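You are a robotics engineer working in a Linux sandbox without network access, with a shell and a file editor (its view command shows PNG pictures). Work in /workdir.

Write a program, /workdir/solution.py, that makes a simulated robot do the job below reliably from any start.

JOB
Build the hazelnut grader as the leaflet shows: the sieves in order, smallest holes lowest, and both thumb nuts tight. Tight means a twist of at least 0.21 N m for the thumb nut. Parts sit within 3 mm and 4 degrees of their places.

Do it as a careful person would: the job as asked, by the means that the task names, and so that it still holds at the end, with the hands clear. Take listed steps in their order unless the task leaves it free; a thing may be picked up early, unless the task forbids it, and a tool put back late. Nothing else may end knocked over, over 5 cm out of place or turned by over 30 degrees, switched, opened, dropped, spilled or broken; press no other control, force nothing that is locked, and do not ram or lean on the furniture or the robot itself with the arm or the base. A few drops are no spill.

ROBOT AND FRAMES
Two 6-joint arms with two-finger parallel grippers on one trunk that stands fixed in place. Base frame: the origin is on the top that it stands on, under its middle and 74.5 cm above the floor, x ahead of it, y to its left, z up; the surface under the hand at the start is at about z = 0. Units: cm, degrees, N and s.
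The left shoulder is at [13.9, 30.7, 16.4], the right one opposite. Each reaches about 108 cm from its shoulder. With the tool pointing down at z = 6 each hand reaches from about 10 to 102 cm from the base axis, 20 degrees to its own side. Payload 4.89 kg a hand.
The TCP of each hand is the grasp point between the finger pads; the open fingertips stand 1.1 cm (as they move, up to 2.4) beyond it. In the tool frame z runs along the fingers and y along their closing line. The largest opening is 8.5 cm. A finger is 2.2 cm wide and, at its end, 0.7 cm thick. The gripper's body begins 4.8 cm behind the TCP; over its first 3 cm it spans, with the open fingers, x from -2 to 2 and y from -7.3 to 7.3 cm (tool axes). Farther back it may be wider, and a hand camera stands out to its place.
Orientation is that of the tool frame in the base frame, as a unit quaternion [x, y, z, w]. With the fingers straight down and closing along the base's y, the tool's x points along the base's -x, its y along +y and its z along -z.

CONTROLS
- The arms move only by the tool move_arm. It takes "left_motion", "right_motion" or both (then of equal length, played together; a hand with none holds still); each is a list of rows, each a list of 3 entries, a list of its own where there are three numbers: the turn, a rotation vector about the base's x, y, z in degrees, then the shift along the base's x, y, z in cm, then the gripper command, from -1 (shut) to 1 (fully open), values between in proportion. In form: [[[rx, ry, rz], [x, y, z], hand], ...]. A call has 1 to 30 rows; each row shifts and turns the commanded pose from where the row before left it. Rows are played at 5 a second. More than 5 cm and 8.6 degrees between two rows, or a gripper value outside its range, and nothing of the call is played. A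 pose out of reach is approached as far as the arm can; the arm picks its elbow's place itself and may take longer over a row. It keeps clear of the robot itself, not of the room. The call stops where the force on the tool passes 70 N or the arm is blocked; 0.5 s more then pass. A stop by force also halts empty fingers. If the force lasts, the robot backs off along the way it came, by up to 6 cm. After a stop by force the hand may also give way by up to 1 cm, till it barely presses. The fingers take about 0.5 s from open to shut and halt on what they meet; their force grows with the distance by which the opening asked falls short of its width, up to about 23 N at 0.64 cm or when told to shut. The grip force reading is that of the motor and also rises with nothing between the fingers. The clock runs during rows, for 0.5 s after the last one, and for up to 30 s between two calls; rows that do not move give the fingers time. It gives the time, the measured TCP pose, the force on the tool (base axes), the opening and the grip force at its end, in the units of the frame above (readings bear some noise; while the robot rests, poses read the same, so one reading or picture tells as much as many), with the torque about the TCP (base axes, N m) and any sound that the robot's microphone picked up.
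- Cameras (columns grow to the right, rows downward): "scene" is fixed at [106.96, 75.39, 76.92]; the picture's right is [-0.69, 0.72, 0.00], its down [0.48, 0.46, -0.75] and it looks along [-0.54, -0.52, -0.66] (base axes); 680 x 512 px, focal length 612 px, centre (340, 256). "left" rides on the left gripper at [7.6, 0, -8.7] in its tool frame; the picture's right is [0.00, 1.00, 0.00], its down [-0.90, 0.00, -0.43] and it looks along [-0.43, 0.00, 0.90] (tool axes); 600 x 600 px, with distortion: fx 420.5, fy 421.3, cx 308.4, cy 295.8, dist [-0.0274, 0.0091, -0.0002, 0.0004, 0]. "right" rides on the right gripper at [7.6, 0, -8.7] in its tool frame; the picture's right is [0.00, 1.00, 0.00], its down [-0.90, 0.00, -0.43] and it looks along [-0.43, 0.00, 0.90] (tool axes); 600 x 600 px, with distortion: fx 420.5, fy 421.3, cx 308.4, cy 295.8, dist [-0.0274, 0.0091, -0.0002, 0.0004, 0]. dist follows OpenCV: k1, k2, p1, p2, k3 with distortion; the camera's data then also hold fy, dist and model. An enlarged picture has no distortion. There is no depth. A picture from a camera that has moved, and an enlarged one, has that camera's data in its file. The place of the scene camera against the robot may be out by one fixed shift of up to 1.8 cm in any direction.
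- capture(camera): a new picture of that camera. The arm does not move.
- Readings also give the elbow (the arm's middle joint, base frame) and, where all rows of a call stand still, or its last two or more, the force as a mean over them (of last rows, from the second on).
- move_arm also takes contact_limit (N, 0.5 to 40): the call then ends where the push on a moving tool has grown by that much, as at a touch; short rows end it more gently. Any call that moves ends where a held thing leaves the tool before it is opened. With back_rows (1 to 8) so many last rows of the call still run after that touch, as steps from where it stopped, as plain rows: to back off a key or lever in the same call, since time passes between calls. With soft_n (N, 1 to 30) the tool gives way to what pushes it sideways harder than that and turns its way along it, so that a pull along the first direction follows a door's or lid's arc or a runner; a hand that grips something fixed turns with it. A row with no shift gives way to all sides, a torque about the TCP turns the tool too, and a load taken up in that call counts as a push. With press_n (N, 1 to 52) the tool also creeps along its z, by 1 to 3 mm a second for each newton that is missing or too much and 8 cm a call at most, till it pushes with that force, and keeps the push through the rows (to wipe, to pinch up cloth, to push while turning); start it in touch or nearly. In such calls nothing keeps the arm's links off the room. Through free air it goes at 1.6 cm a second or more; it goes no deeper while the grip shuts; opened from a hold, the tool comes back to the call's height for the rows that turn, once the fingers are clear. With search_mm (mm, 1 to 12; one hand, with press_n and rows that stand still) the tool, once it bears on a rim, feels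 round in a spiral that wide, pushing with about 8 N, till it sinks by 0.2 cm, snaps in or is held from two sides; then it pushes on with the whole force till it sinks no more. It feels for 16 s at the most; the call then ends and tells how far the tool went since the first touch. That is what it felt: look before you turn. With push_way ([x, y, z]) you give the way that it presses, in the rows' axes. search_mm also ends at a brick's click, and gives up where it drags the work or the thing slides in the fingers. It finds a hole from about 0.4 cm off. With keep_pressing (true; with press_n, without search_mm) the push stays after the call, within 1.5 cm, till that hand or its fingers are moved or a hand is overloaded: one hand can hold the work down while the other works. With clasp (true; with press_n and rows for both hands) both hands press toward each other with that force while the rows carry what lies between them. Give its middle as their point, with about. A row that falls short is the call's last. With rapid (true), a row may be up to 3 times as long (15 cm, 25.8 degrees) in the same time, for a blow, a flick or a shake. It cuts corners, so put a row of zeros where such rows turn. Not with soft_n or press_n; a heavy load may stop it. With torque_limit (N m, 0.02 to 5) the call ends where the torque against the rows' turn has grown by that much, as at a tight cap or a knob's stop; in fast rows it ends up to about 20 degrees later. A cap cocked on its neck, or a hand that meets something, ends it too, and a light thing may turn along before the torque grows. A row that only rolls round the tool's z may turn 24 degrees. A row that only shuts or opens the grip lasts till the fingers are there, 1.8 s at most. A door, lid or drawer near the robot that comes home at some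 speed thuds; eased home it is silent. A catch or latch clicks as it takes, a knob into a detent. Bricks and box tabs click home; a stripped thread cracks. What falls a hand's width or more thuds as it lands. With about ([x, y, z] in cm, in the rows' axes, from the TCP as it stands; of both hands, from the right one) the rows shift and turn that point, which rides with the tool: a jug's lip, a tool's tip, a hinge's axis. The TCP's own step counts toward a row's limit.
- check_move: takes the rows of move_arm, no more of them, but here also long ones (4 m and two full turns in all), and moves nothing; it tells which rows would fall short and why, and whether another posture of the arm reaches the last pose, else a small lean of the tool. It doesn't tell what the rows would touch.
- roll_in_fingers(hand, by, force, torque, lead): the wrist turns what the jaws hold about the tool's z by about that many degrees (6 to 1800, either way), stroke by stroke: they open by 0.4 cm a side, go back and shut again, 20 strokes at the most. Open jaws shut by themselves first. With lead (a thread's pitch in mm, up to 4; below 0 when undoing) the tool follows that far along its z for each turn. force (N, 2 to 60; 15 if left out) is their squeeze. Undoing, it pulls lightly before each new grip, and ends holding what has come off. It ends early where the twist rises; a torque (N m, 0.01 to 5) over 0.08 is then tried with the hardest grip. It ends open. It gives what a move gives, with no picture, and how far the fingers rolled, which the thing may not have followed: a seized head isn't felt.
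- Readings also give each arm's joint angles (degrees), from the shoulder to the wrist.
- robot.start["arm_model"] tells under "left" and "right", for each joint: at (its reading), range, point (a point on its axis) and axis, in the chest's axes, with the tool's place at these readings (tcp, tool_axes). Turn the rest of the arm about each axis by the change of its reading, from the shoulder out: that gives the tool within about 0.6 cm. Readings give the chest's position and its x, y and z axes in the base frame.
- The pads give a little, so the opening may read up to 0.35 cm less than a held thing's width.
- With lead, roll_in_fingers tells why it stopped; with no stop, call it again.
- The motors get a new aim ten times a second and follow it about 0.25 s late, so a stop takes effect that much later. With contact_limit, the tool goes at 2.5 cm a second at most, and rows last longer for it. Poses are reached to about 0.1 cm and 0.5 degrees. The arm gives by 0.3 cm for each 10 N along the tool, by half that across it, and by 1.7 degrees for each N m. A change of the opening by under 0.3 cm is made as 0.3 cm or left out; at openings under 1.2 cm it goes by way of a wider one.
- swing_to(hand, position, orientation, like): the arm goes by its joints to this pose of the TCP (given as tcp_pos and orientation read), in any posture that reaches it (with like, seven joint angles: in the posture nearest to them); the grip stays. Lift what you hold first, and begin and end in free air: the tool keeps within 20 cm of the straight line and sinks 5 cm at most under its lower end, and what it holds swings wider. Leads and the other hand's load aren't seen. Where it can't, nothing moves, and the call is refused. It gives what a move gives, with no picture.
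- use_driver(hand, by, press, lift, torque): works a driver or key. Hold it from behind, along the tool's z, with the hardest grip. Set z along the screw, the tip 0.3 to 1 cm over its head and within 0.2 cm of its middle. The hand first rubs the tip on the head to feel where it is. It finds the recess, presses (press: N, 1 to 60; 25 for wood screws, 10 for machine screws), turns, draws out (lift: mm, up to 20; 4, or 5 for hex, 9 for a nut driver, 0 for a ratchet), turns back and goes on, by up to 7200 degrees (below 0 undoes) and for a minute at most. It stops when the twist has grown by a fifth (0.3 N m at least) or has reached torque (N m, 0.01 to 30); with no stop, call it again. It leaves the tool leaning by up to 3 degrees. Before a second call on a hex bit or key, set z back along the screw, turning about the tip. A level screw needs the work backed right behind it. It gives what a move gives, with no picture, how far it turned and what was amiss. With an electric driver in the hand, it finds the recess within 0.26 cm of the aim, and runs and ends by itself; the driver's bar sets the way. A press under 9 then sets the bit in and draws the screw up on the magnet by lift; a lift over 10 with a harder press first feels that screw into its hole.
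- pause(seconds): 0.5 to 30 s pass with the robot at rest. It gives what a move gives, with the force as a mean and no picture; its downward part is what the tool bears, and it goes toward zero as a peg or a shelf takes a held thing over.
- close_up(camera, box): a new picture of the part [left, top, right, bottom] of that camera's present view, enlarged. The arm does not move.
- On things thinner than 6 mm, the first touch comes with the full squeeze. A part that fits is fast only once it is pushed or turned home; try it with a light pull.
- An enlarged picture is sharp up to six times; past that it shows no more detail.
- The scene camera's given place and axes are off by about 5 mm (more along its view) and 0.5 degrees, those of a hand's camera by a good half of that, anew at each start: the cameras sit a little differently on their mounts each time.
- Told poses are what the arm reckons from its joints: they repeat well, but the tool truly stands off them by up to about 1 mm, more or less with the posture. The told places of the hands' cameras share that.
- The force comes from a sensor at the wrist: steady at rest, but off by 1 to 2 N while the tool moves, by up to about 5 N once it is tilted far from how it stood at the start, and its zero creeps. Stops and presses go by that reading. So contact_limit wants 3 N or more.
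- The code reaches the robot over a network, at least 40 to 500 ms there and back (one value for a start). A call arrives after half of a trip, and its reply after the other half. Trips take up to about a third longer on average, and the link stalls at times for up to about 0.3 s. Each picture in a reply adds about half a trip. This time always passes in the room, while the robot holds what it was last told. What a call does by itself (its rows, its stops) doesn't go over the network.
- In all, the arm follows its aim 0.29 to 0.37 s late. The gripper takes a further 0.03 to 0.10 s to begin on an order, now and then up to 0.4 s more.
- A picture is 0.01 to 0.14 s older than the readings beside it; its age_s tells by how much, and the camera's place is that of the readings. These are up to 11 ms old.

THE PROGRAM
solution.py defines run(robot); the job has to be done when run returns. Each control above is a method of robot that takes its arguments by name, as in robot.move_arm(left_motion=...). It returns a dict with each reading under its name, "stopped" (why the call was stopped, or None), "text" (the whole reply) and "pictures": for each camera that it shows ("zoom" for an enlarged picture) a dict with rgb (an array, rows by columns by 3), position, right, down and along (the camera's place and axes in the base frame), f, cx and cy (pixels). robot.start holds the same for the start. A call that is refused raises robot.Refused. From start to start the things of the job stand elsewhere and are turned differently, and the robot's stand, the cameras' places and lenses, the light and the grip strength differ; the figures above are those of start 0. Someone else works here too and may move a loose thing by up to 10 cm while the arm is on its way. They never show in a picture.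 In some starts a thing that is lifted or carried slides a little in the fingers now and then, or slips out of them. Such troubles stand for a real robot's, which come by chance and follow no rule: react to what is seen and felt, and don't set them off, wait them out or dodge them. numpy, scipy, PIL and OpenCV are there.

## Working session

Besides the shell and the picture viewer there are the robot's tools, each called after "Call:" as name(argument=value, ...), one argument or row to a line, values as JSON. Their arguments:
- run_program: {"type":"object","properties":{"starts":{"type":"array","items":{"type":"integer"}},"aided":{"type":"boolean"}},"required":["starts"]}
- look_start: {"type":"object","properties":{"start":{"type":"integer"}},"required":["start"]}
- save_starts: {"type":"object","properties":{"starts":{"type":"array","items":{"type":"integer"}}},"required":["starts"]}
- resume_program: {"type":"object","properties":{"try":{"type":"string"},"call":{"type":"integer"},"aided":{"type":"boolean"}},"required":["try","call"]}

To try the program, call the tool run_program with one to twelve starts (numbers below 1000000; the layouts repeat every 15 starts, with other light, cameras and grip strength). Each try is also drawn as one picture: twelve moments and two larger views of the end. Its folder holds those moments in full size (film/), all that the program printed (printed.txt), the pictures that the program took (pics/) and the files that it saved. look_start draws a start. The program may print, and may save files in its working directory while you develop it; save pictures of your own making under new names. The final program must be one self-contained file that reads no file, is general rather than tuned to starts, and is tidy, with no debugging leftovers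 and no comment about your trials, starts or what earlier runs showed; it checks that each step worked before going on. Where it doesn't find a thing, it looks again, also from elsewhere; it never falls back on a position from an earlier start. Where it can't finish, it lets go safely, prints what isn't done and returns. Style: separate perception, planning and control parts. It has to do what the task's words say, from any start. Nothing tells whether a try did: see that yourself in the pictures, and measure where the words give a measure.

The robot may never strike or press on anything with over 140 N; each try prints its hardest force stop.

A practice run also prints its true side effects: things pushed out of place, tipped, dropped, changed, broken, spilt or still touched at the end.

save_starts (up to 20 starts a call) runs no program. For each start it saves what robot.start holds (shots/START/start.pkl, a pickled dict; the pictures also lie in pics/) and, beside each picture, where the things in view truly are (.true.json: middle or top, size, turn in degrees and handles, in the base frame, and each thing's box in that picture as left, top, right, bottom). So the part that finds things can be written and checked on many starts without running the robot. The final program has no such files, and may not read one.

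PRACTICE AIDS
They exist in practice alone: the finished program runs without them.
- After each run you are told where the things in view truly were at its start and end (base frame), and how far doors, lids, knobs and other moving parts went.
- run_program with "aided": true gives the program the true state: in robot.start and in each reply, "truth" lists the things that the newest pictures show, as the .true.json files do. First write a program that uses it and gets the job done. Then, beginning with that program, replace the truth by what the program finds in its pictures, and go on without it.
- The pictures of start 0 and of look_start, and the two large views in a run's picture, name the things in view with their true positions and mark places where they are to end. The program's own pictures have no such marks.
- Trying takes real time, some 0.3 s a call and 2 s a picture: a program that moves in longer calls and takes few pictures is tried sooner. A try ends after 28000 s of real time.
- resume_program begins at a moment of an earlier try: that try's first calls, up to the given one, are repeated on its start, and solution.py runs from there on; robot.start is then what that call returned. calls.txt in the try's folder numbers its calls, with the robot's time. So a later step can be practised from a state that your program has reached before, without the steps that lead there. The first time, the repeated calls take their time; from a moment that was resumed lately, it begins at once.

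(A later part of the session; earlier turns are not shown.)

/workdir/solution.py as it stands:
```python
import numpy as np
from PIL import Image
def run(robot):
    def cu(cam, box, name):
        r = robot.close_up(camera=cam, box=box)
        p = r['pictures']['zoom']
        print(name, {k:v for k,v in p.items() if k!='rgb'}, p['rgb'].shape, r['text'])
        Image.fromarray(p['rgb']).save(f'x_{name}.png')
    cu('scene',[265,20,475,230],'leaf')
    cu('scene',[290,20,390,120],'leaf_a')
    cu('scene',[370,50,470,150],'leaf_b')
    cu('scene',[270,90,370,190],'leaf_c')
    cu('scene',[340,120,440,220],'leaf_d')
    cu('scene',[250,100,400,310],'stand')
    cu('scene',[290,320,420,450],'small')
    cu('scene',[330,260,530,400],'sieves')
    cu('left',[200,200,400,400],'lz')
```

View /workdir/tmp/leaf.png

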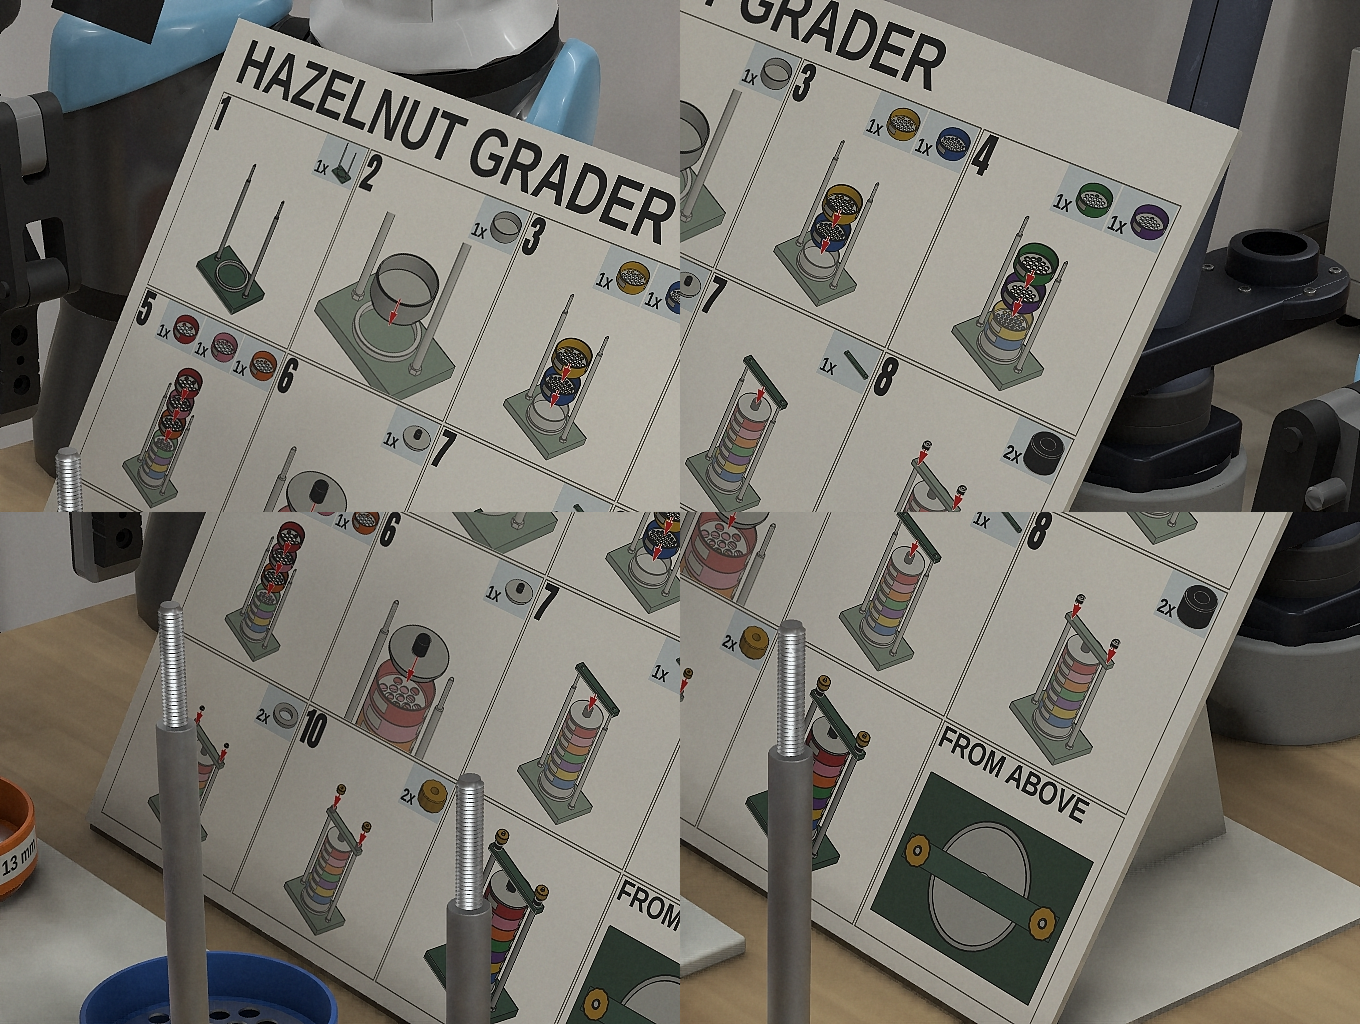

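View /workdir/tmp/parts.png

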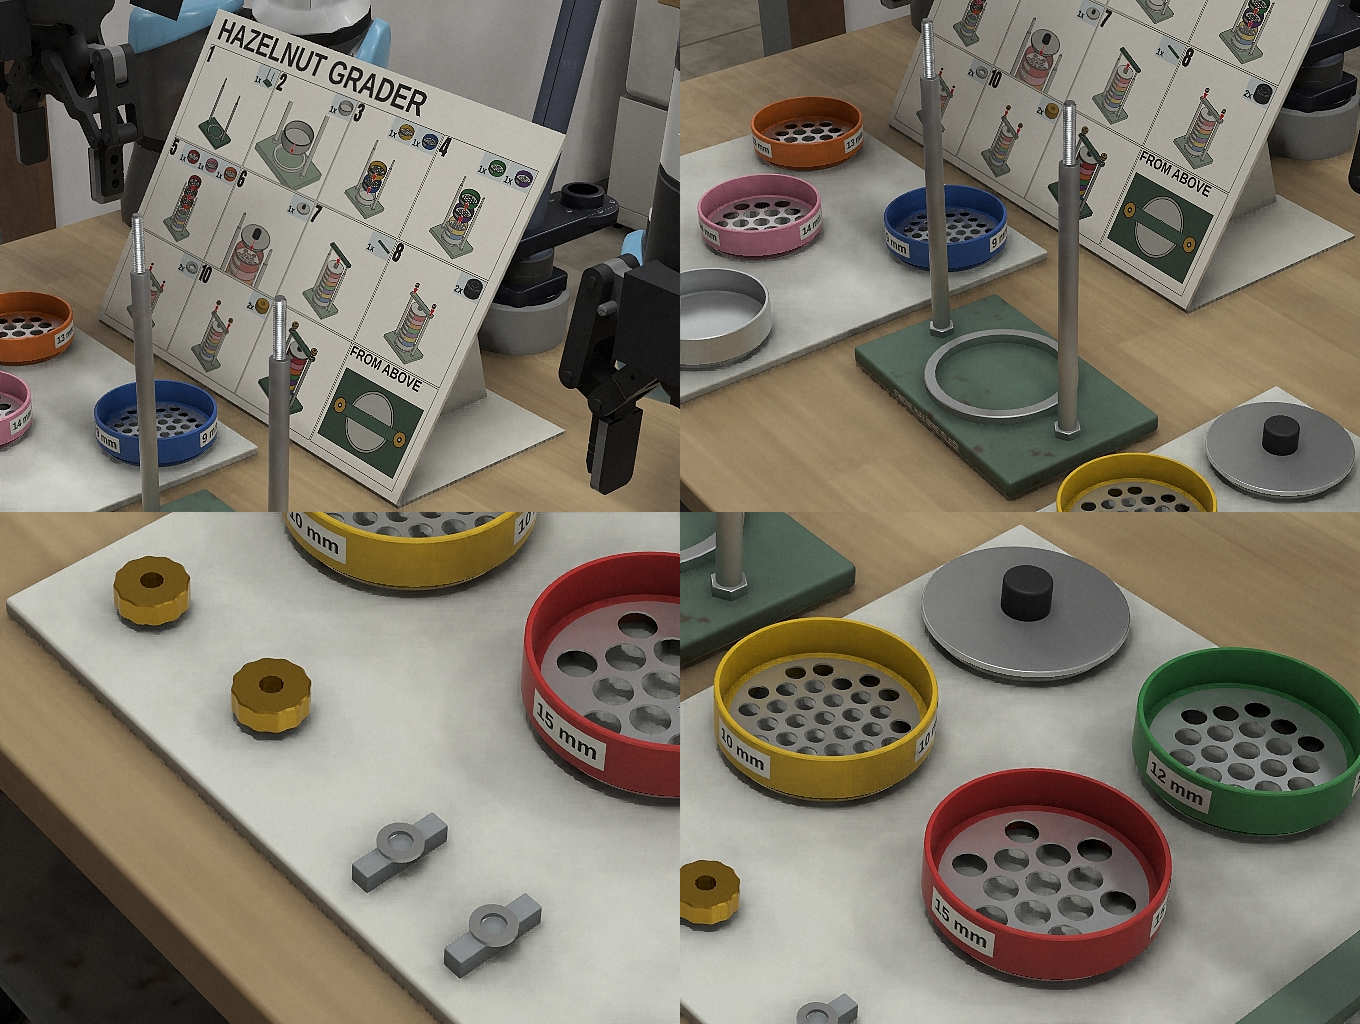

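```bash
cd /workdir; mkdir -p dev; cat > dev/xlib.py <<'EOF'
import numpy as np, pickle, time, cv2
from scipy.spatial.transform import Rotation as Rot
DOWN = np.diag([-1.,1.,-1.])
def Rz(a): return Rot.from_euler('z',a,degrees=True).as_matrix()
def Ry(a): return Rot.from_euler('y',a,degrees=True).as_matrix()
def Rx(a): return Rot.from_euler('x',a,degrees=True).as_matrix()
class X:
    def __init__(s, robot):
        s.r=robot; s.last=robot.start; s.g={'left':1,'right':1}; s.n=0; s.log=[]
    def pose(s,h): return np.array(s.last[h+'_tcp_pos']), Rot.from_quat(s.last[h+'_orientation']).as_matrix()
    def call(s,name,**k):
        t=time.time(); r=getattr(s.r,name)(**k)
        if 'left_tcp_pos' in r or 'right_tcp_pos' in r: s.last={**s.last,**r}
        return r
    def go(s,h,p=None,R=None,g=None,step=4.,rs=8.,hold=0,show=True,**k):
        p0,R0=s.pose(h); p=p0 if p is None else np.array(p,float); R=R0 if R is None else R
        if g is not None: s.g[h]=g
        rv=Rot.from_matrix(R@R0.T).as_rotvec(degrees=True); d=p-p0
        n=max(1,int(np.ceil(max(np.linalg.norm(d)/step,np.linalg.norm(rv)/rs))))
        rows=[[list(rv/n),list(d/n),s.g[h]]]*n+[[[0,0,0],[0,0,0],s.g[h]]]*hold
        for i in range(0,len(rows),30):
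            r=s.call('move_arm',**{h+'_motion':rows[i:i+30]},**k)
            if r['stopped']: break
        p1,R1=s.pose(h)
        if show: print(h,'t',r['t'],'to',np.round(p,2),'err',np.round(p1-p,2),np.round(Rot.from_matrix(R1@R.T).as_rotvec(degrees=True),2),'F',r[h+'_wrist_force'],'w',r[h+'_grip_width'],r[h+'_finger_force'],r['stopped'],list(r['pictures']))
        return r
    def snap(s,cam,name,box=None):
        r=s.call('capture',camera=cam) if box is None else s.call('close_up',camera=cam,box=box)
        p=r['pictures'][cam if box is None else 'zoom']
        d=dict(p); d['name']=name; d['cam']=cam; d['read']={k:v for k,v in s.last.items() if k not in('pictures','text','arm_model')}
        d['keys']=list(r)
        cv2.imwrite(f'x_{name}.png',p['rgb'][...,::-1]); del d['rgb']
        pickle.dump(d,open(f'x_{name}.pkl','wb'))
        return r
EOF
cat > dev/e1.py <<'EOF'
def run(robot):
    x=X(robot)
    t=time.time()
    r=x.go('right',[48,-22,36],DOWN); print(r['text']); print({k:v for k,v in r.items() if k not in ('pictures','text','truth')})
    r=x.snap('right','r0'); print(r['text'], list(r))
    print(robot.start['truth'][:2] if isinstance(robot.start['truth'],list) else robot.start['truth'])
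    x.go('left',[51,50,34],DOWN)
    x.go('left',[48,15.4,34],DOWN); x.snap('left','s0')
    x.go('left',[48,15.4,34],Rz(90)@DOWN); x.snap('left','s90')
    x.go('left',[48,15.4,34],Rz(0)@DOWN)
    x.go('left',[48,15.4,34],Rz(-90)@DOWN); x.snap('left','sm90')
    x.go('left',[48,15.4,34],Rz(0)@DOWN)
    x.go('left',[48,23.4,30],DOWN); x.snap('left','tip'); x.snap('left','tipz',[230,220,390,380])
    x.go('left',[48,23.4,34],DOWN,g=-1,hold=4); x.snap('left','closed')
    x.go('left',[51,47,34],DOWN,g=1)
    x.go('left',[51,47,12],DOWN); x.snap('left','red')
    x.go('left',[63,48.7,8],DOWN); x.snap('left','wash'); x.snap('left','washz',[180,220,330,370])
    x.go('left',[59.4,58,8],DOWN); x.snap('left','buf');x.snap('left','bufz',[230,150,390,310])
    x.go('left',[62,35,8],DOWN); x.snap('left','nut')
    x.go('left',[43,58,18],DOWN); x.snap('left','bar')
    x.go('left',[38,36,14],DOWN); x.snap('left','lid')
    x.go('left',[45,45,34],DOWN)
    print('real',time.time()-t)
EOF
cat dev/xlib.py dev/e1.py > solution.py
```

```text
(no output)
```

Call:
run_program(
  starts=[1],
  aided=true,
)

```text
start 1: the program ran to its end; ended at 41 s after 32 calls; force stops 0; side effects: none; picture: runs/003_start1/film.png
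truly, at the start (base frame, cm): sieve stand middle [47.5, 15.4, 13.0], turned 87.0 degrees; catch pan middle [60.5, -4.2, 2.3], turned 89.0 degrees; sieve middle [38.5, -3.7, 2.3], turned 89.0 degrees; sieve middle [50.9, 33.5, 2.3], turned 90.0 degrees; sieve middle [59.9, -26.2, 2.3], turned 89.0 degrees; sieve middle [37.9, 47.0, 2.3], turned 90.0 degrees; sieve middle [37.9, -25.7, 2.3], turned 89.0 degrees; sieve middle [49.2, -15.0, 2.3], turned 89.0 degrees; sieve middle [50.9, 47.0, 2.3], turned 90.0 degrees; sieve lid middle [37.9, 33.5, 2.2], turned 90.0 degrees; clamp bar middle [42.9, 58.0, 1.3], turned -180.0 degrees; rubber buffer middle [56.4, 58.0, 1.4], turned 90.0 degrees; washer middle [62.9, 46.5, 1.7], turned 90.0 degrees; rubber buffer middle [62.4, 58.0, 1.4], turned 90.0 degrees; washer middle [62.9, 51.0, 1.7], turned 90.0 degrees; thumb nut middle [61.9, 31.5, 1.5], turned 90.0 degrees
truly, at the end (base frame, cm): sieve stand middle [47.5, 15.4, 13.0], turned 87.0 degrees; catch pan middle [60.5, -4.2, 2.3], turned 89.0 degrees; sieve middle [38.5, -3.7, 2.3], turned 89.0 degrees; sieve middle [50.9, 33.5, 2.3], turned 90.0 degrees; sieve middle [59.9, -26.2, 2.3], turned 89.0 degrees; sieve middle [37.9, 47.0, 2.3], turned 90.0 degrees; sieve middle [37.9, -25.7, 2.3], turned 89.0 degrees; sieve middle [49.2, -15.0, 2.3], turned 89.0 degrees; sieve middle [50.9, 47.0, 2.3], turned 90.0 degrees; sieve lid middle [37.9, 33.5, 2.2], turned 90.0 degrees; clamp bar middle [42.9, 58.0, 1.3], turned -180.0 degrees; rubber buffer middle [56.4, 58.0, 1.4], turned 90.0 degrees; washer middle [62.9, 46.5, 1.7], turned 90.0 degrees; rubber buffer middle [62.4, 58.0, 1.4], turned 90.0 degrees; washer middle [62.9, 51.0, 1.7], turned 90.0 degrees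; thumb nut middle [61.9, 31.5, 1.5], turned 90.0 degrees
'right_torque': [-0.03, -0.02, 0.0], 'right_grip_width': 8.51, 'right_finger_force': 0.0, 'right_joint angles': [8.6, -6.4, 0.0, 94.2, 87.9, 89.8, 8.6], 'right_elbow': [1.19, -42.02, 58.59], "right joints allow a turn about the tool's z of": [160.0, -180.0], 'chest position': [0.01, -0.01, 16.38], 'chest axes': [[1.0, -0.0001, 0.0], [0.0001, 1.0, 0.0], [0.0, 0.0, 1.0]]}
taken ['stopped', 'text', 'taken', 'truth', 'pictures']
[{'name': 'sieve stand', 'centre': [47.5, 15.4, 13.0], 'size': [20.0, 12.8, 26.1], 'yaw': 87.0, 'tilt': 0, 'foot_top_z': [0.0, 26.1]}, {'name': 'catch pan', 'centre': [60.5, -4.2, 2.3], 'size': [10.0, 10.0, 2.9], 'yaw': 89.0, 'tilt': 0, 'foot_top_z': [0.8, 3.7]}]
left t 3.4 to [51. 50. 34.] err [-0.02  0.04  0.05] [ 0.23 -0.11 -0.11] F [0.2, 0.3, 0.1] w 8.51 0.1 None []
left t 6.1 to [48.  15.4 34. ] err [ 0.02 -0.07 -0.13] [ 0.11  0.   -0.11] F [0.5, 0.6, -0.2] w 8.51 0.0 None []
left t 9.5 to [48.  15.4 34. ] err [0.05 0.05 0.04] [-0.16 -0.16  0.16] F [0.5, -0.1, -0.5] w 8.51 0.1 None []
left t 13.0 to [48.  15.4 34. ] err [0.06 0.04 0.02] [-0.34  0.23  0.23] F [0.5, -0.1, 0.0] w 8.51 0.1 None []
left t 16.1 to [48.  15.4 34. ] err [-0.07  0.1   0.02] [-0.24  0.08 -0.  ] F [0.3, 0.1, -0.3] w 8.51 0.0 None []
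left t 19.6 to [48.  15.4 34. ] err [0.03 0.   0.02] [0.11 0.11 0.11] F [0.3, -0.1, -0.1] w 8.51 0.0 None []
left t 20.9 to [48.  23.4 30. ] err [0.01 0.02 0.  ] [-0.11  0.   -0.11] F [0.7, -0.2, -0.1] w 8.51 0.1 None []
left t 23.4 to [48.  23.4 34. ] err [ 0.   -0.07  0.04] [ 0.11 -0.34 -0.11] F [-0.3, -0.2, -0.3] w 0.0 23.2 None []
left t 25.7 to [51. 47. 34.] err [ 0.    0.05 -0.03] [ 0.34  0.11 -0.11] F [-0.1, -0.2, -0.4] w 8.51 0.1 None []
left t 27.7 to [51. 47. 12.] err [ 0.02 -0.03  0.  ] [-0.34  0.11 -0.11] F [0.5, 0.1, 0.0] w 8.51 0.0 None []
left t 29.5 to [63.  48.7  8. ] err [-0.05  0.01 -0.04] [0.   0.11 0.34] F [0.1, 0.3, -0.1] w 8.51 0.0 None []
left t 31.3 to [59.4 58.   8. ] err [ 0.03  0.04 -0.01] [-0.11 -0.11 -0.11] F [0.6, -0.2, -0.1] w 8.51 0.1 None []
left t 33.7 to [62. 35.  8.] err [ 0.   -0.1   0.06] [ 0.23  0.   -0.11] F [0.5, -0.1, 0.2] w 8.51 0.1 None []
left t 36.3 to [43. 58. 18.] err [-0.04  0.11 -0.03] [-0.11 -0.23 -0.11] F [0.3, 0.2, -0.1] w 8.51 0.0 None []
left t 38.7 to [38. 36. 14.] err [-0.05 -0.02 -0.03] [0.11 0.23 0.34] F [0.7, 0.3, 0.5] w 8.51 0.0 None []
left t 41.0 to [45. 45. 34.] err [ 0.02 -0.02  0.1 ] [ 0.   -0.11 -0.23] F [0.0, 0.0, -0.5] w 8.51 0.0 None []
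real 64.29976034164429
```

```bash
cd /workdir; ls runs; cat runs/003*/printed.txt
```

```text
002_start1
003_start1
right t 2.0 to [ 48. -22.  36.] err [-0.08  0.01 -0.04] [ 0.23 -0.11  0.  ] F [-0.1, 0.1, 0.1] w 8.51 0.0 None []
t: 2.0
left_tcp_pos: [51.9, 56.0, 29.24]
left_orientation: [0.001, 1.0, 0.0, 0.0]
left_wrist_force: [0.1, -0.2, -0.2]
left_torque: [0.02, 0.02, 0.0]
left_grip_width: 8.51
left_finger_force: 0.0
left_joint angles: [-33.2, -3.7, 0.0, 101.6, 97.9, 90.0, -33.3]
left_elbow: [4.11, 39.91, 58.78]
right_tcp_pos: [47.92, -21.99, 35.96]
right_orientation: [0.0, 1.0, 0.002, 0.001]
right_wrist_force: [-0.1, 0.1, 0.1]
right_torque: [-0.03, -0.02, 0.0]
right_grip_width: 8.51
right_finger_force: 0.0
right_joint angles: [8.6, -6.4, 0.0, 94.2, 87.9, 89.8, 8.6]
right_elbow: [1.19, -42.02, 58.59]
right joints allow a turn about the tool's z of: [160.0, -180.0]
chest position: [0.01, -0.01, 16.38]
chest axes: [[1.0, -0.0001, 0.0], [0.0001, 1.0, 0.0], [0.0, 0.0, 1.0]]
{'stopped': None, 't': 2.0, 'left_tcp_pos': [51.9, 56.0, 29.24], 'left_orientation': [0.001, 1.0, 0.0, 0.0], 'left_wrist_force': [0.1, -0.2, -0.2], 'left_torque': [0.02, 0.02, 0.0], 'left_grip_width': 8.51, 'left_finger_force': 0.0, 'left_joint angles': [-33.2, -3.7, 0.0, 101.6, 97.9, 90.0, -33.3], 'left_elbow': [4.11, 39.91, 58.78], 'right_tcp_pos': [47.92, -21.99, 35.96], 'right_orientation': [0.0, 1.0, 0.002, 0.001], 'right_wrist_force': [-0.1, 0.1, 0.1], 'right_torque': [-0.03, -0.02, 0.0], 'right_grip_width': 8.51, 'right_finger_force': 0.0, 'right_joint angles': [8.6, -6.4, 0.0, 94.2, 87.9, 89.8, 8.6], 'right_elbow': [1.19, -42.02, 58.59], "right joints allow a turn about the tool's z of": [160.0, -180.0], 'chest position': [0.01, -0.01, 16.38], 'chest axes': [[1.0, -0.0001, 0.0], [0.0001, 1.0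, 0.0], [0.0, 0.0, 1.0]]}
taken ['stopped', 'text', 'taken', 'truth', 'pictures']
[{'name': 'sieve stand', 'centre': [47.5, 15.4, 13.0], 'size': [20.0, 12.8, 26.1], 'yaw': 87.0, 'tilt': 0, 'foot_top_z': [0.0, 26.1]}, {'name': 'catch pan', 'centre': [60.5, -4.2, 2.3], 'size': [10.0, 10.0, 2.9], 'yaw': 89.0, 'tilt': 0, 'foot_top_z': [0.8, 3.7]}]
left t 3.4 to [51. 50. 34.] err [-0.02  0.04  0.05] [ 0.23 -0.11 -0.11] F [0.2, 0.3, 0.1] w 8.51 0.1 None []
left t 6.1 to [48.  15.4 34. ] err [ 0.02 -0.07 -0.13] [ 0.11  0.   -0.11] F [0.5, 0.6, -0.2] w 8.51 0.0 None []
left t 9.5 to [48.  15.4 34. ] err [0.05 0.05 0.04] [-0.16 -0.16  0.16] F [0.5, -0.1, -0.5] w 8.51 0.1 None []
left t 13.0 to [48.  15.4 34. ] err [0.06 0.04 0.02] [-0.34  0.23  0.23] F [0.5, -0.1, 0.0] w 8.51 0.1 None []
left t 16.1 to [48.  15.4 34. ] err [-0.07  0.1   0.02] [-0.24  0.08 -0.  ] F [0.3, 0.1, -0.3] w 8.51 0.0 None []
left t 19.6 to [48.  15.4 34. ] err [0.03 0.   0.02] [0.11 0.11 0.11] F [0.3, -0.1, -0.1] w 8.51 0.0 None []
left t 20.9 to [48.  23.4 30. ] err [0.01 0.02 0.  ] [-0.11  0.   -0.11] F [0.7, -0.2, -0.1] w 8.51 0.1 None []
left t 23.4 to [48.  23.4 34. ] err [ 0.   -0.07  0.04] [ 0.11 -0.34 -0.11] F [-0.3, -0.2, -0.3] w 0.0 23.2 None []
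left t 25.7 to [51. 47. 34.] err [ 0.    0.05 -0.03] [ 0.34  0.11 -0.11] F [-0.1, -0.2, -0.4] w 8.51 0.1 None []
left t 27.7 to [51. 47. 12.] err [ 0.02 -0.03  0.  ] [-0.34  0.11 -0.11] F [0.5, 0.1, 0.0] w 8.51 0.0 None []
left t 29.5 to [63.  48.7  8. ] err [-0.05  0.01 -0.04] [0.   0.11 0.34] F [0.1, 0.3, -0.1] w 8.51 0.0 None []
left t 31.3 to [59.4 58.   8. ] err [ 0.03  0.04 -0.01] [-0.11 -0.11 -0.11] F [0.6, -0.2, -0.1] w 8.51 0.1 None []
left t 33.7 to [62. 35.  8.] err [ 0.   -0.1   0.06] [ 0.23  0.   -0.11] F [0.5, -0.1, 0.2] w 8.51 0.1 None []
left t 36.3 to [43. 58. 18.] err [-0.04  0.11 -0.03] [-0.11 -0.23 -0.11] F [0.3, 0.2, -0.1] w 8.51 0.0 None []
left t 38.7 to [38. 36. 14.] err [-0.05 -0.02 -0.03] [0.11 0.23 0.34] F [0.7, 0.3, 0.5] w 8.51 0.0 None []
left t 41.0 to [45. 45. 34.] err [ 0.02 -0.02  0.1 ] [ 0.   -0.11 -0.23] F [0.0, 0.0, -0.5] w 8.51 0.0 None []
real 64.29976034164429
```

```bash
cd /workdir; cat > dev/mont.py <<'EOF'
import sys,glob
from PIL import Image, ImageDraw
# usage: mont.py out cols size files...
out,cols,size=sys.argv[1],int(sys.argv[2]),int(sys.argv[3]); fs=sys.argv[4:]
rows=(len(fs)+cols-1)//cols
im=Image.new('RGB',(size*cols,size*rows))
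for i,f in enumerate(fs):
    a=Image.open(f).convert('RGB'); s=size/max(a.size); a=a.resize((int(a.width*s),int(a.height*s)),Image.LANCZOS)
    ImageDraw.Draw(a).text((3,3),'/'.join(f.split('/')[-2:]),fill=(255,0,255))
    im.paste(a,(size*(i%cols),size*(i//cols)))
im.save(out)
EOF
d=runs/003_start1; python3 dev/mont.py tmp/m.png 3 600 $d/x_{r0,s0,s90,tip,tipz,closed}.png;  python3 dev/mont.py tmp/m2.png 3 600 $d/x_{red,wash,washz,bufz,nut,bar}.png
```

```text
(no output)
```

View /workdir/tmp/m.png

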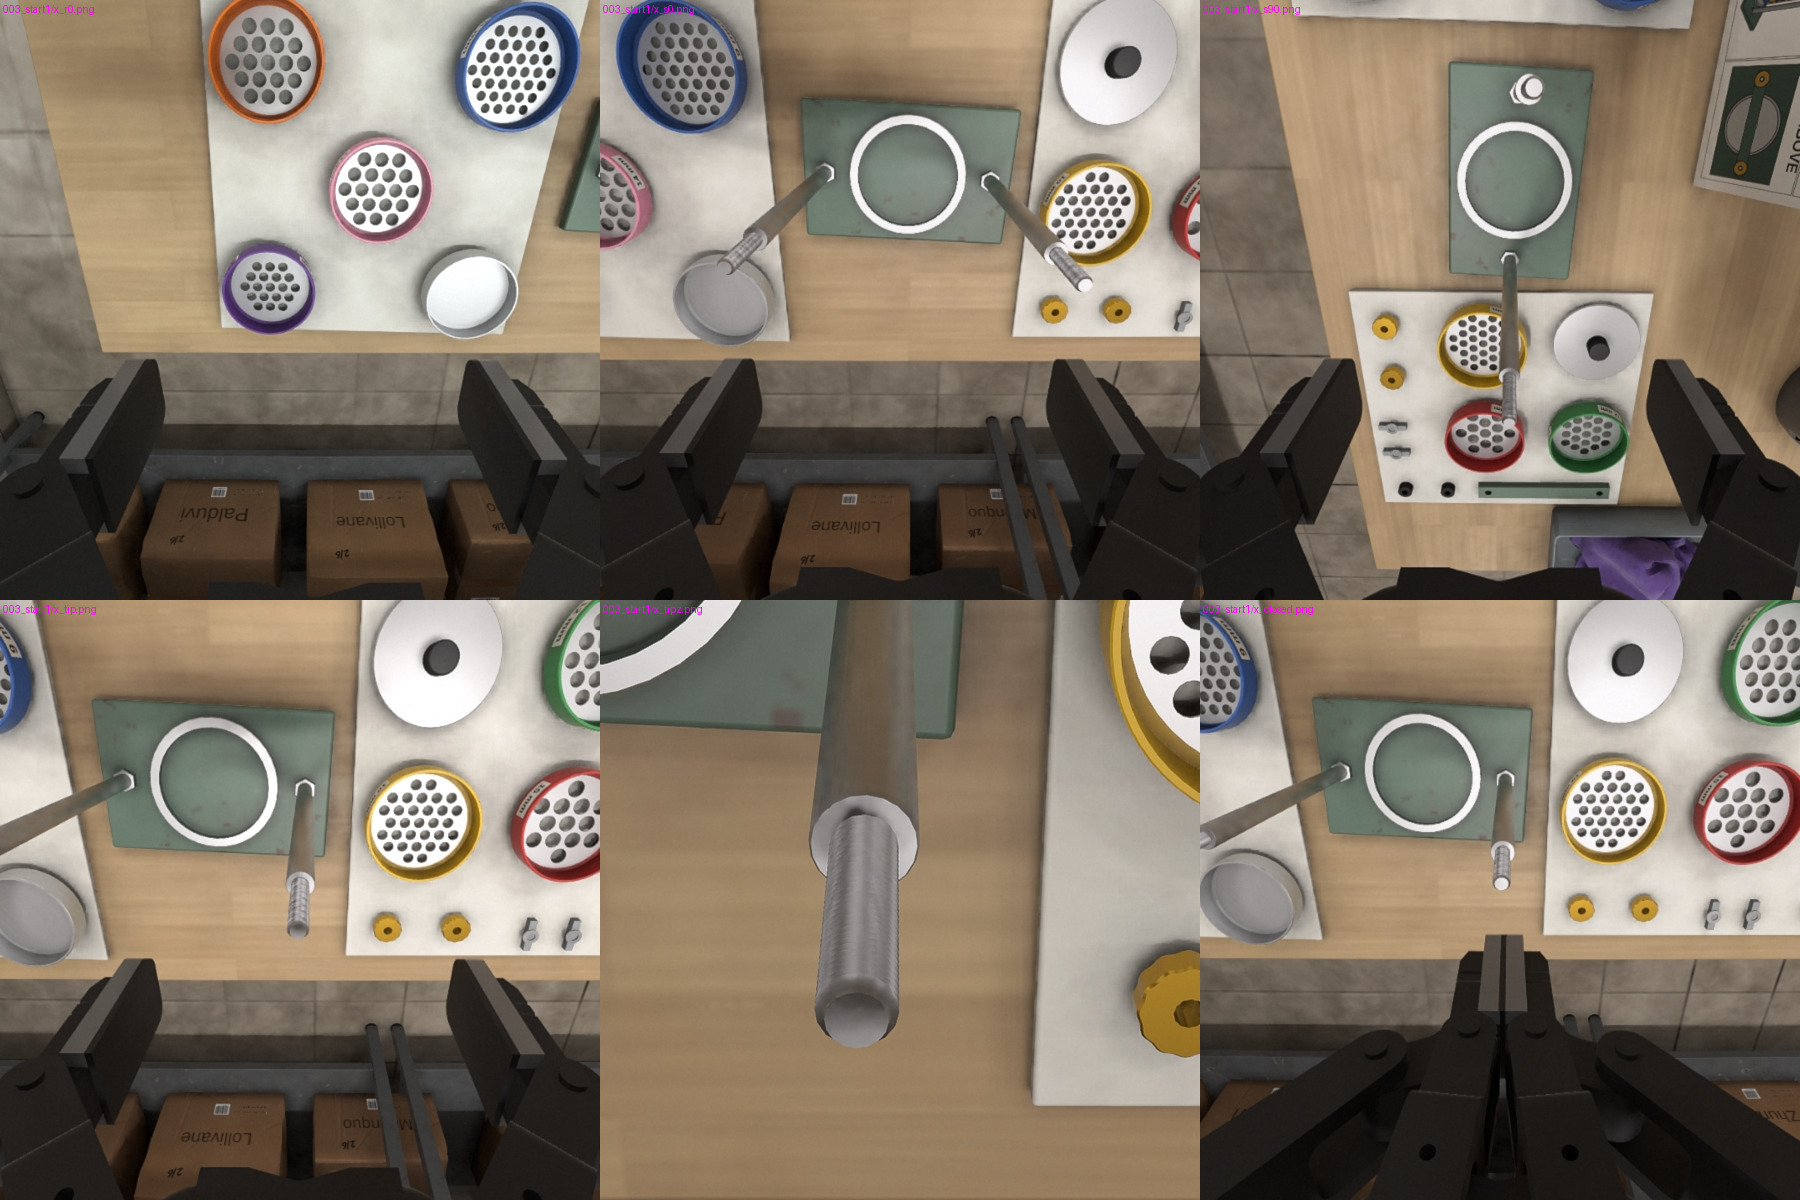

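View /workdir/tmp/m2.png

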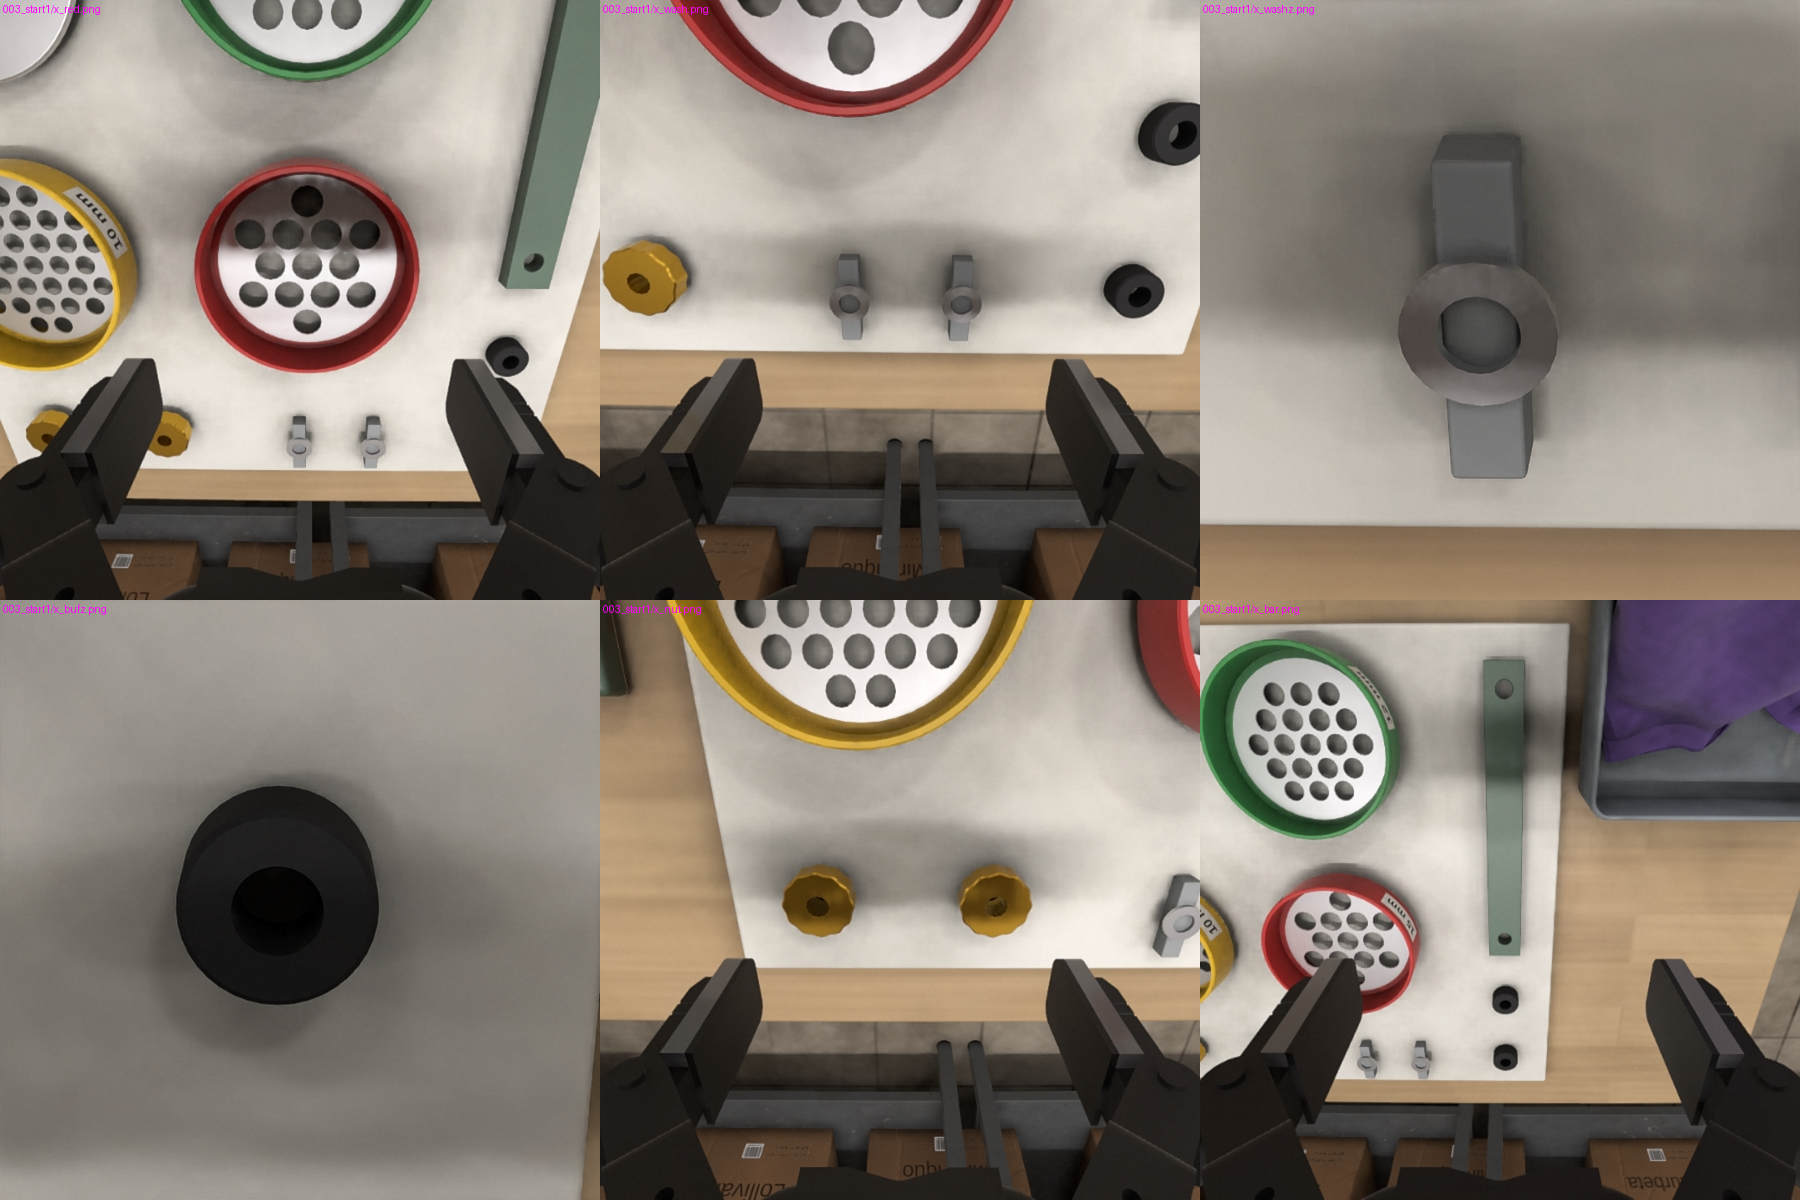

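```bash
cd /workdir; cat >> dev/xlib.py <<'EOF'
    def zs(s,name,p,w):
        c=s.r.start['pictures']['scene']; d=np.array(p)-c['position']; z=d@c['along']
        u=c['cx']+c['f']*(d@c['right'])/z; v=c['cy']+c['f']*(d@c['down'])/z; h=c['f']*w/2/z
        return s.snap('scene',name,[int(max(0,u-h)),int(max(0,v-h*.75)),int(min(680,u+h)),int(min(512,v+h*.75))])
    def truth(s,r,*names):
        for t in r['truth']:
            if t['name'] in names: print('   truth',t['name'],t['centre'],t['yaw'],t['tilt'],t['foot_top_z'])
def u(a): return np.array([np.cos(np.radians(a)),np.sin(np.radians(a)),0])
def gv(w): return float(np.clip(2*w/8.5-1,-1,1))
EOF
cat > dev/e2.py <<'EOF'
def run(robot):
    x=X(robot)
    T=robot.start['truth']
    st=np.array(T[0]['centre']); st[2]=0
    pan=np.array(T[1]['centre']); pan[2]=0
    x.zs('ring',st+[0,0,2],16); x.zs('lid',[37.9,33.5,2],12); x.zs('yel',[50.9,33.5,2],12); x.zs('pan',pan+[0,0,2],14); x.zs('wash',[62.9,48.7,1.5],9)
    Z=lambda z: np.array([0,0,z])
    h='right'; a=160; R=Rz(70)@DOWN
    x.go(h,[50,-8,34],R,g=gv(2.5))
    x.zs('grip',[50,-8,44],36)
    x.go(h,pan+4.9*u(a)+Z(14),R); x.snap(h,'prepan')
    x.go(h,pan+4.9*u(a)+Z(4.6),R,contact_limit=8); x.snap(h,'atpan')
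    r=x.go(h,g=-1,hold=4)
    x.go(h,pan+4.9*u(a)+Z(9),R); r=x.snap(h,'heldpan'); x.truth(r,'catch pan')
    r=x.zs('heldpan_s',pan+Z(7),16); x.truth(r,'catch pan')
    x.go(h,st+[-12,-20,0]+4.9*u(a)+Z(32),R)
    x.go(h,st+4.9*u(a)+Z(33),R)
    x.go(h,st+4.9*u(a)+Z(9),R); r=x.snap(h,'overring'); x.truth(r,'catch pan','sieve stand')
    x.zs('overring_s',st+Z(18),50)
    x.go(h,st+4.9*u(a)+Z(6.5),R)
    r=x.go(h,st+4.9*u(a)+Z(4),R,contact_limit=4,step=.3); r=x.snap(h,'inring'); x.truth(r,'catch pan','sieve stand')
    x.zs('inring_s',st+Z(4),16)
    x.go(h,g=gv(2),hold=3)
    x.go(h,st+4.9*u(a)+Z(14),R); r=x.snap(h,'panplaced'); x.truth(r,'catch pan','sieve stand')
    x.go(h,st+4.9*u(a)+Z(34),R)
    x.go(h,[48,-15,34],R)
    h='left'; a=160; R=Rz(70)@DOWN; y=np.array([50.9,33.5,0])
    x.go(h,[48,45,34],R,g=gv(2.5))
    x.go(h,y+4.9*u(a)+Z(34),R)
    x.go(h,y+4.9*u(a)+Z(12),R); x.snap(h,'preyel')
    x.go(h,y+4.9*u(a)+Z(4.6),R,contact_limit=8); x.snap(h,'atyel')
    r=x.go(h,g=-1,hold=4)
    x.go(h,y+4.9*u(a)+Z(9),R); r=x.snap(h,'heldyel'); x.truth(r,'sieve')
    x.go(h,y+4.9*u(a)+Z(34),R)
    x.go(h,[62,56,40],R); r=x.zs('under',[66.6,54.3,37.5],13); x.truth(r,'sieve')
    x.go(h,st+4.9*u(a)+Z(33),R)
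    x.go(h,st+4.9*u(a)+Z(9.5),R); r=x.snap(h,'overpan'); x.truth(r,'catch pan','sieve stand','sieve')
    r=x.go(h,st+4.9*u(a)+Z(6),R,contact_limit=4,step=.3); r=x.snap(h,'inpan'); x.truth(r,'catch pan','sieve stand','sieve')
    x.zs('inpan_s',st+Z(4),16)
    x.go(h,g=gv(2),hold=3)
    x.go(h,st+4.9*u(a)+Z(16),R); r=x.snap(h,'yelplaced'); x.truth(r,'catch pan','sieve stand','sieve')
    x.go(h,st+4.9*u(a)+Z(34),R)
EOF
cat dev/xlib.py dev/e2.py > solution.py
```

```text
(no output)
```

Call:
run_program(
  starts=[13],
  aided=true,
)

```text
start 13: the program ran to its end; ended at 61 s after 51 calls; force stops 0; side effects: none; picture: runs/004_start13/film.png
truly, at the start (base frame, cm): sieve stand middle [45.9, 15.5, 13.0], turned 90.0 degrees; catch pan middle [58.9, -5.4, 2.3], turned 89.0 degrees; sieve middle [36.9, -5.1, 2.3], turned 89.0 degrees; sieve middle [50.9, 33.5, 2.3], turned 90.0 degrees; sieve middle [58.5, -27.4, 2.3], turned 89.0 degrees; sieve middle [37.9, 47.0, 2.3], turned 90.0 degrees; sieve middle [36.5, -27.1, 2.3], turned 89.0 degrees; sieve middle [47.7, -16.3, 2.3], turned 89.0 degrees; sieve middle [50.9, 47.0, 2.3], turned 90.0 degrees; sieve lid middle [37.9, 33.5, 2.2], turned 90.0 degrees; clamp bar middle [42.9, 58.0, 1.3], turned -180.0 degrees; rubber buffer middle [56.4, 58.0, 1.4], turned 90.0 degrees; washer middle [62.9, 46.5, 1.7], turned 90.0 degrees; rubber buffer middle [62.4, 58.0, 1.4], turned 90.0 degrees; washer middle [62.9, 51.0, 1.7], turned 90.0 degrees; thumb nut middle [61.9, 31.5, 1.5], turned 90.0 degrees
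truly, at the end (base frame, cm): sieve stand middle [46.1, 15.3, 13.0], turned 88.0 degrees; catch pan middle [46.0, 15.5, 3.4], turned 90.0 degrees; sieve middle [36.9, -5.1, 2.3], turned 89.0 degrees; sieve middle [46.1, 15.4, 5.6], turned 90.0 degrees; sieve middle [58.5, -27.4, 2.3], turned 89.0 degrees; sieve middle [37.9, 47.0, 2.3], turned 90.0 degrees; sieve middle [36.5, -27.1, 2.3], turned 89.0 degrees; sieve middle [47.7, -16.3, 2.3], turned 89.0 degrees; sieve middle [50.9, 47.0, 2.3], turned 90.0 degrees; sieve lid middle [37.9, 33.5, 2.2], turned 90.0 degrees; clamp bar middle [42.9, 58.0, 1.3], turned -180.0 degrees; rubber buffer middle [56.4, 58.0, 1.4], turned 90.0 degrees; washer middle [62.9, 46.5, 1.7], turned 90.0 degrees; rubber buffer middle [62.4, 58.0, 1.4], turned 90.0 degrees; washer middle [62.9, 51.0, 1.7], turned 90.0 degrees; thumb nut middle [61.9, 31.5, 1.5], turned 90.0 degrees
[58.5, -27.4, 2.3] 89.0 0 [0.8, 3.7]
   truth sieve [37.9, 47.0, 2.3] 90.0 0 [0.8, 3.7]
   truth sieve [36.5, -27.1, 2.3] 89.0 0 [0.8, 3.7]
   truth sieve [47.7, -16.3, 2.3] 89.0 0 [0.8, 3.7]
   truth sieve [50.9, 47.0, 2.3] 90.0 0 [0.8, 3.7]
left t 51.7 to [41.3  17.18 33.  ] err [ 0.01  0.01 -0.01] [ 0.16 -0.03  0.21] F [0.1, 0.4, -0.6] w 0.4 27.7 None []
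left t 53.7 to [41.3  17.18  9.5 ] err [ 0.    0.1  -0.05] [ 0.   0.  -0.2] F [-0.3, 0.1, 0.0] w 0.4 27.0 None []
   truth sieve stand [46.1, 15.3, 13.0] 88.0 0 [0.0, 26.1]
   truth catch pan [46.0, 15.5, 3.4] 90.0 5 [1.4, 5.5]
   truth sieve [36.9, -5.1, 2.3] 89.0 0 [0.8, 3.7]
   truth sieve [45.9, 15.6, 7.0] 91.0 0 [5.6, 8.5]
   truth sieve [58.5, -27.4, 2.3] 89.0 0 [0.8, 3.7]
   truth sieve [37.9, 47.0, 2.3] 90.0 0 [0.8, 3.7]
   truth sieve [36.5, -27.1, 2.3] 89.0 0 [0.8, 3.7]
   truth sieve [47.7, -16.3, 2.3] 89.0 0 [0.8, 3.7]
   truth sieve [50.9, 47.0, 2.3] 90.0 0 [0.8, 3.7]
left t 55.6 to [41.3  17.18  6.  ] err [0.08 0.03 2.5 ] [ 0.   0.  -0.2] F [1.2, -0.5, 0.8] w 0.4 27.7 stopped in row 6 (left hand): the force on the tool changed by as much as was asked; the commanded pose now lies on the row's line, as far along as the tool got []
   truth sieve stand [46.1, 15.3, 13.0] 88.0 0 [0.0, 26.1]
   truth catch pan [45.9, 15.5, 3.6] 90.0 4 [1.7, 5.4]
   truth sieve [36.9, -5.1, 2.3] 89.0 0 [0.8, 3.7]
   truth sieve [45.9, 15.5, 6.0] 91.0 0 [4.6, 7.5]
   truth sieve [58.5, -27.4, 2.3] 89.0 0 [0.8, 3.7]
   truth sieve [37.9, 47.0, 2.3] 90.0 0 [0.8, 3.7]
   truth sieve [36.5, -27.1, 2.3] 89.0 0 [0.8, 3.7]
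   truth sieve [47.7, -16.3, 2.3] 89.0 0 [0.8, 3.7]
   truth sieve [50.9, 47.0, 2.3] 90.0 0 [0.8, 3.7]
left t 57.6 to [41.38 17.21  8.5 ] err [ 0.    0.   -0.01] [0. 0. 0.] F [0.4, 0.1, 0.1] w 2.0 0.1 None []
left t 58.8 to [41.3  17.18 16.  ] err [-0.01 -0.04  0.01] [-0.09 -0.07  0.3 ] F [0.3, -0.1, 0.2] w 2.0 0.0 None []
   truth sieve stand [46.1, 15.3, 13.0] 88.0 0 [0.0, 26.1]
   truth catch pan [46.0, 15.5, 3.4] 90.0 5 [1.4, 5.5]
   truth sieve [36.9, -5.1, 2.3] 89.0 0 [0.8, 3.7]
   truth sieve [46.1, 15.4, 5.6] 90.0 5 [3.6, 7.7]
   truth sieve [58.5, -27.4, 2.3] 89.0 0 [0.8, 3.7]
   truth sieve [37.9, 47.0, 2.3] 90.0 0 [0.8, 3.7]
   truth sieve [36.5, -27.1, 2.3] 89.0 0 [0.8, 3.7]
   truth sieve [47.7, -16.3, 2.3] 89.0 0 [0.8, 3.7]
   truth sieve [50.9, 47.0, 2.3] 90.0 0 [0.8, 3.7]
left t 60.7 to [41.3  17.18 34.  ] err [-0.06  0.07  0.  ] [ 0.09  0.07 -0.2 ] F [0.5, 0.4, 0.0] w 2.0 0.1 None []
```

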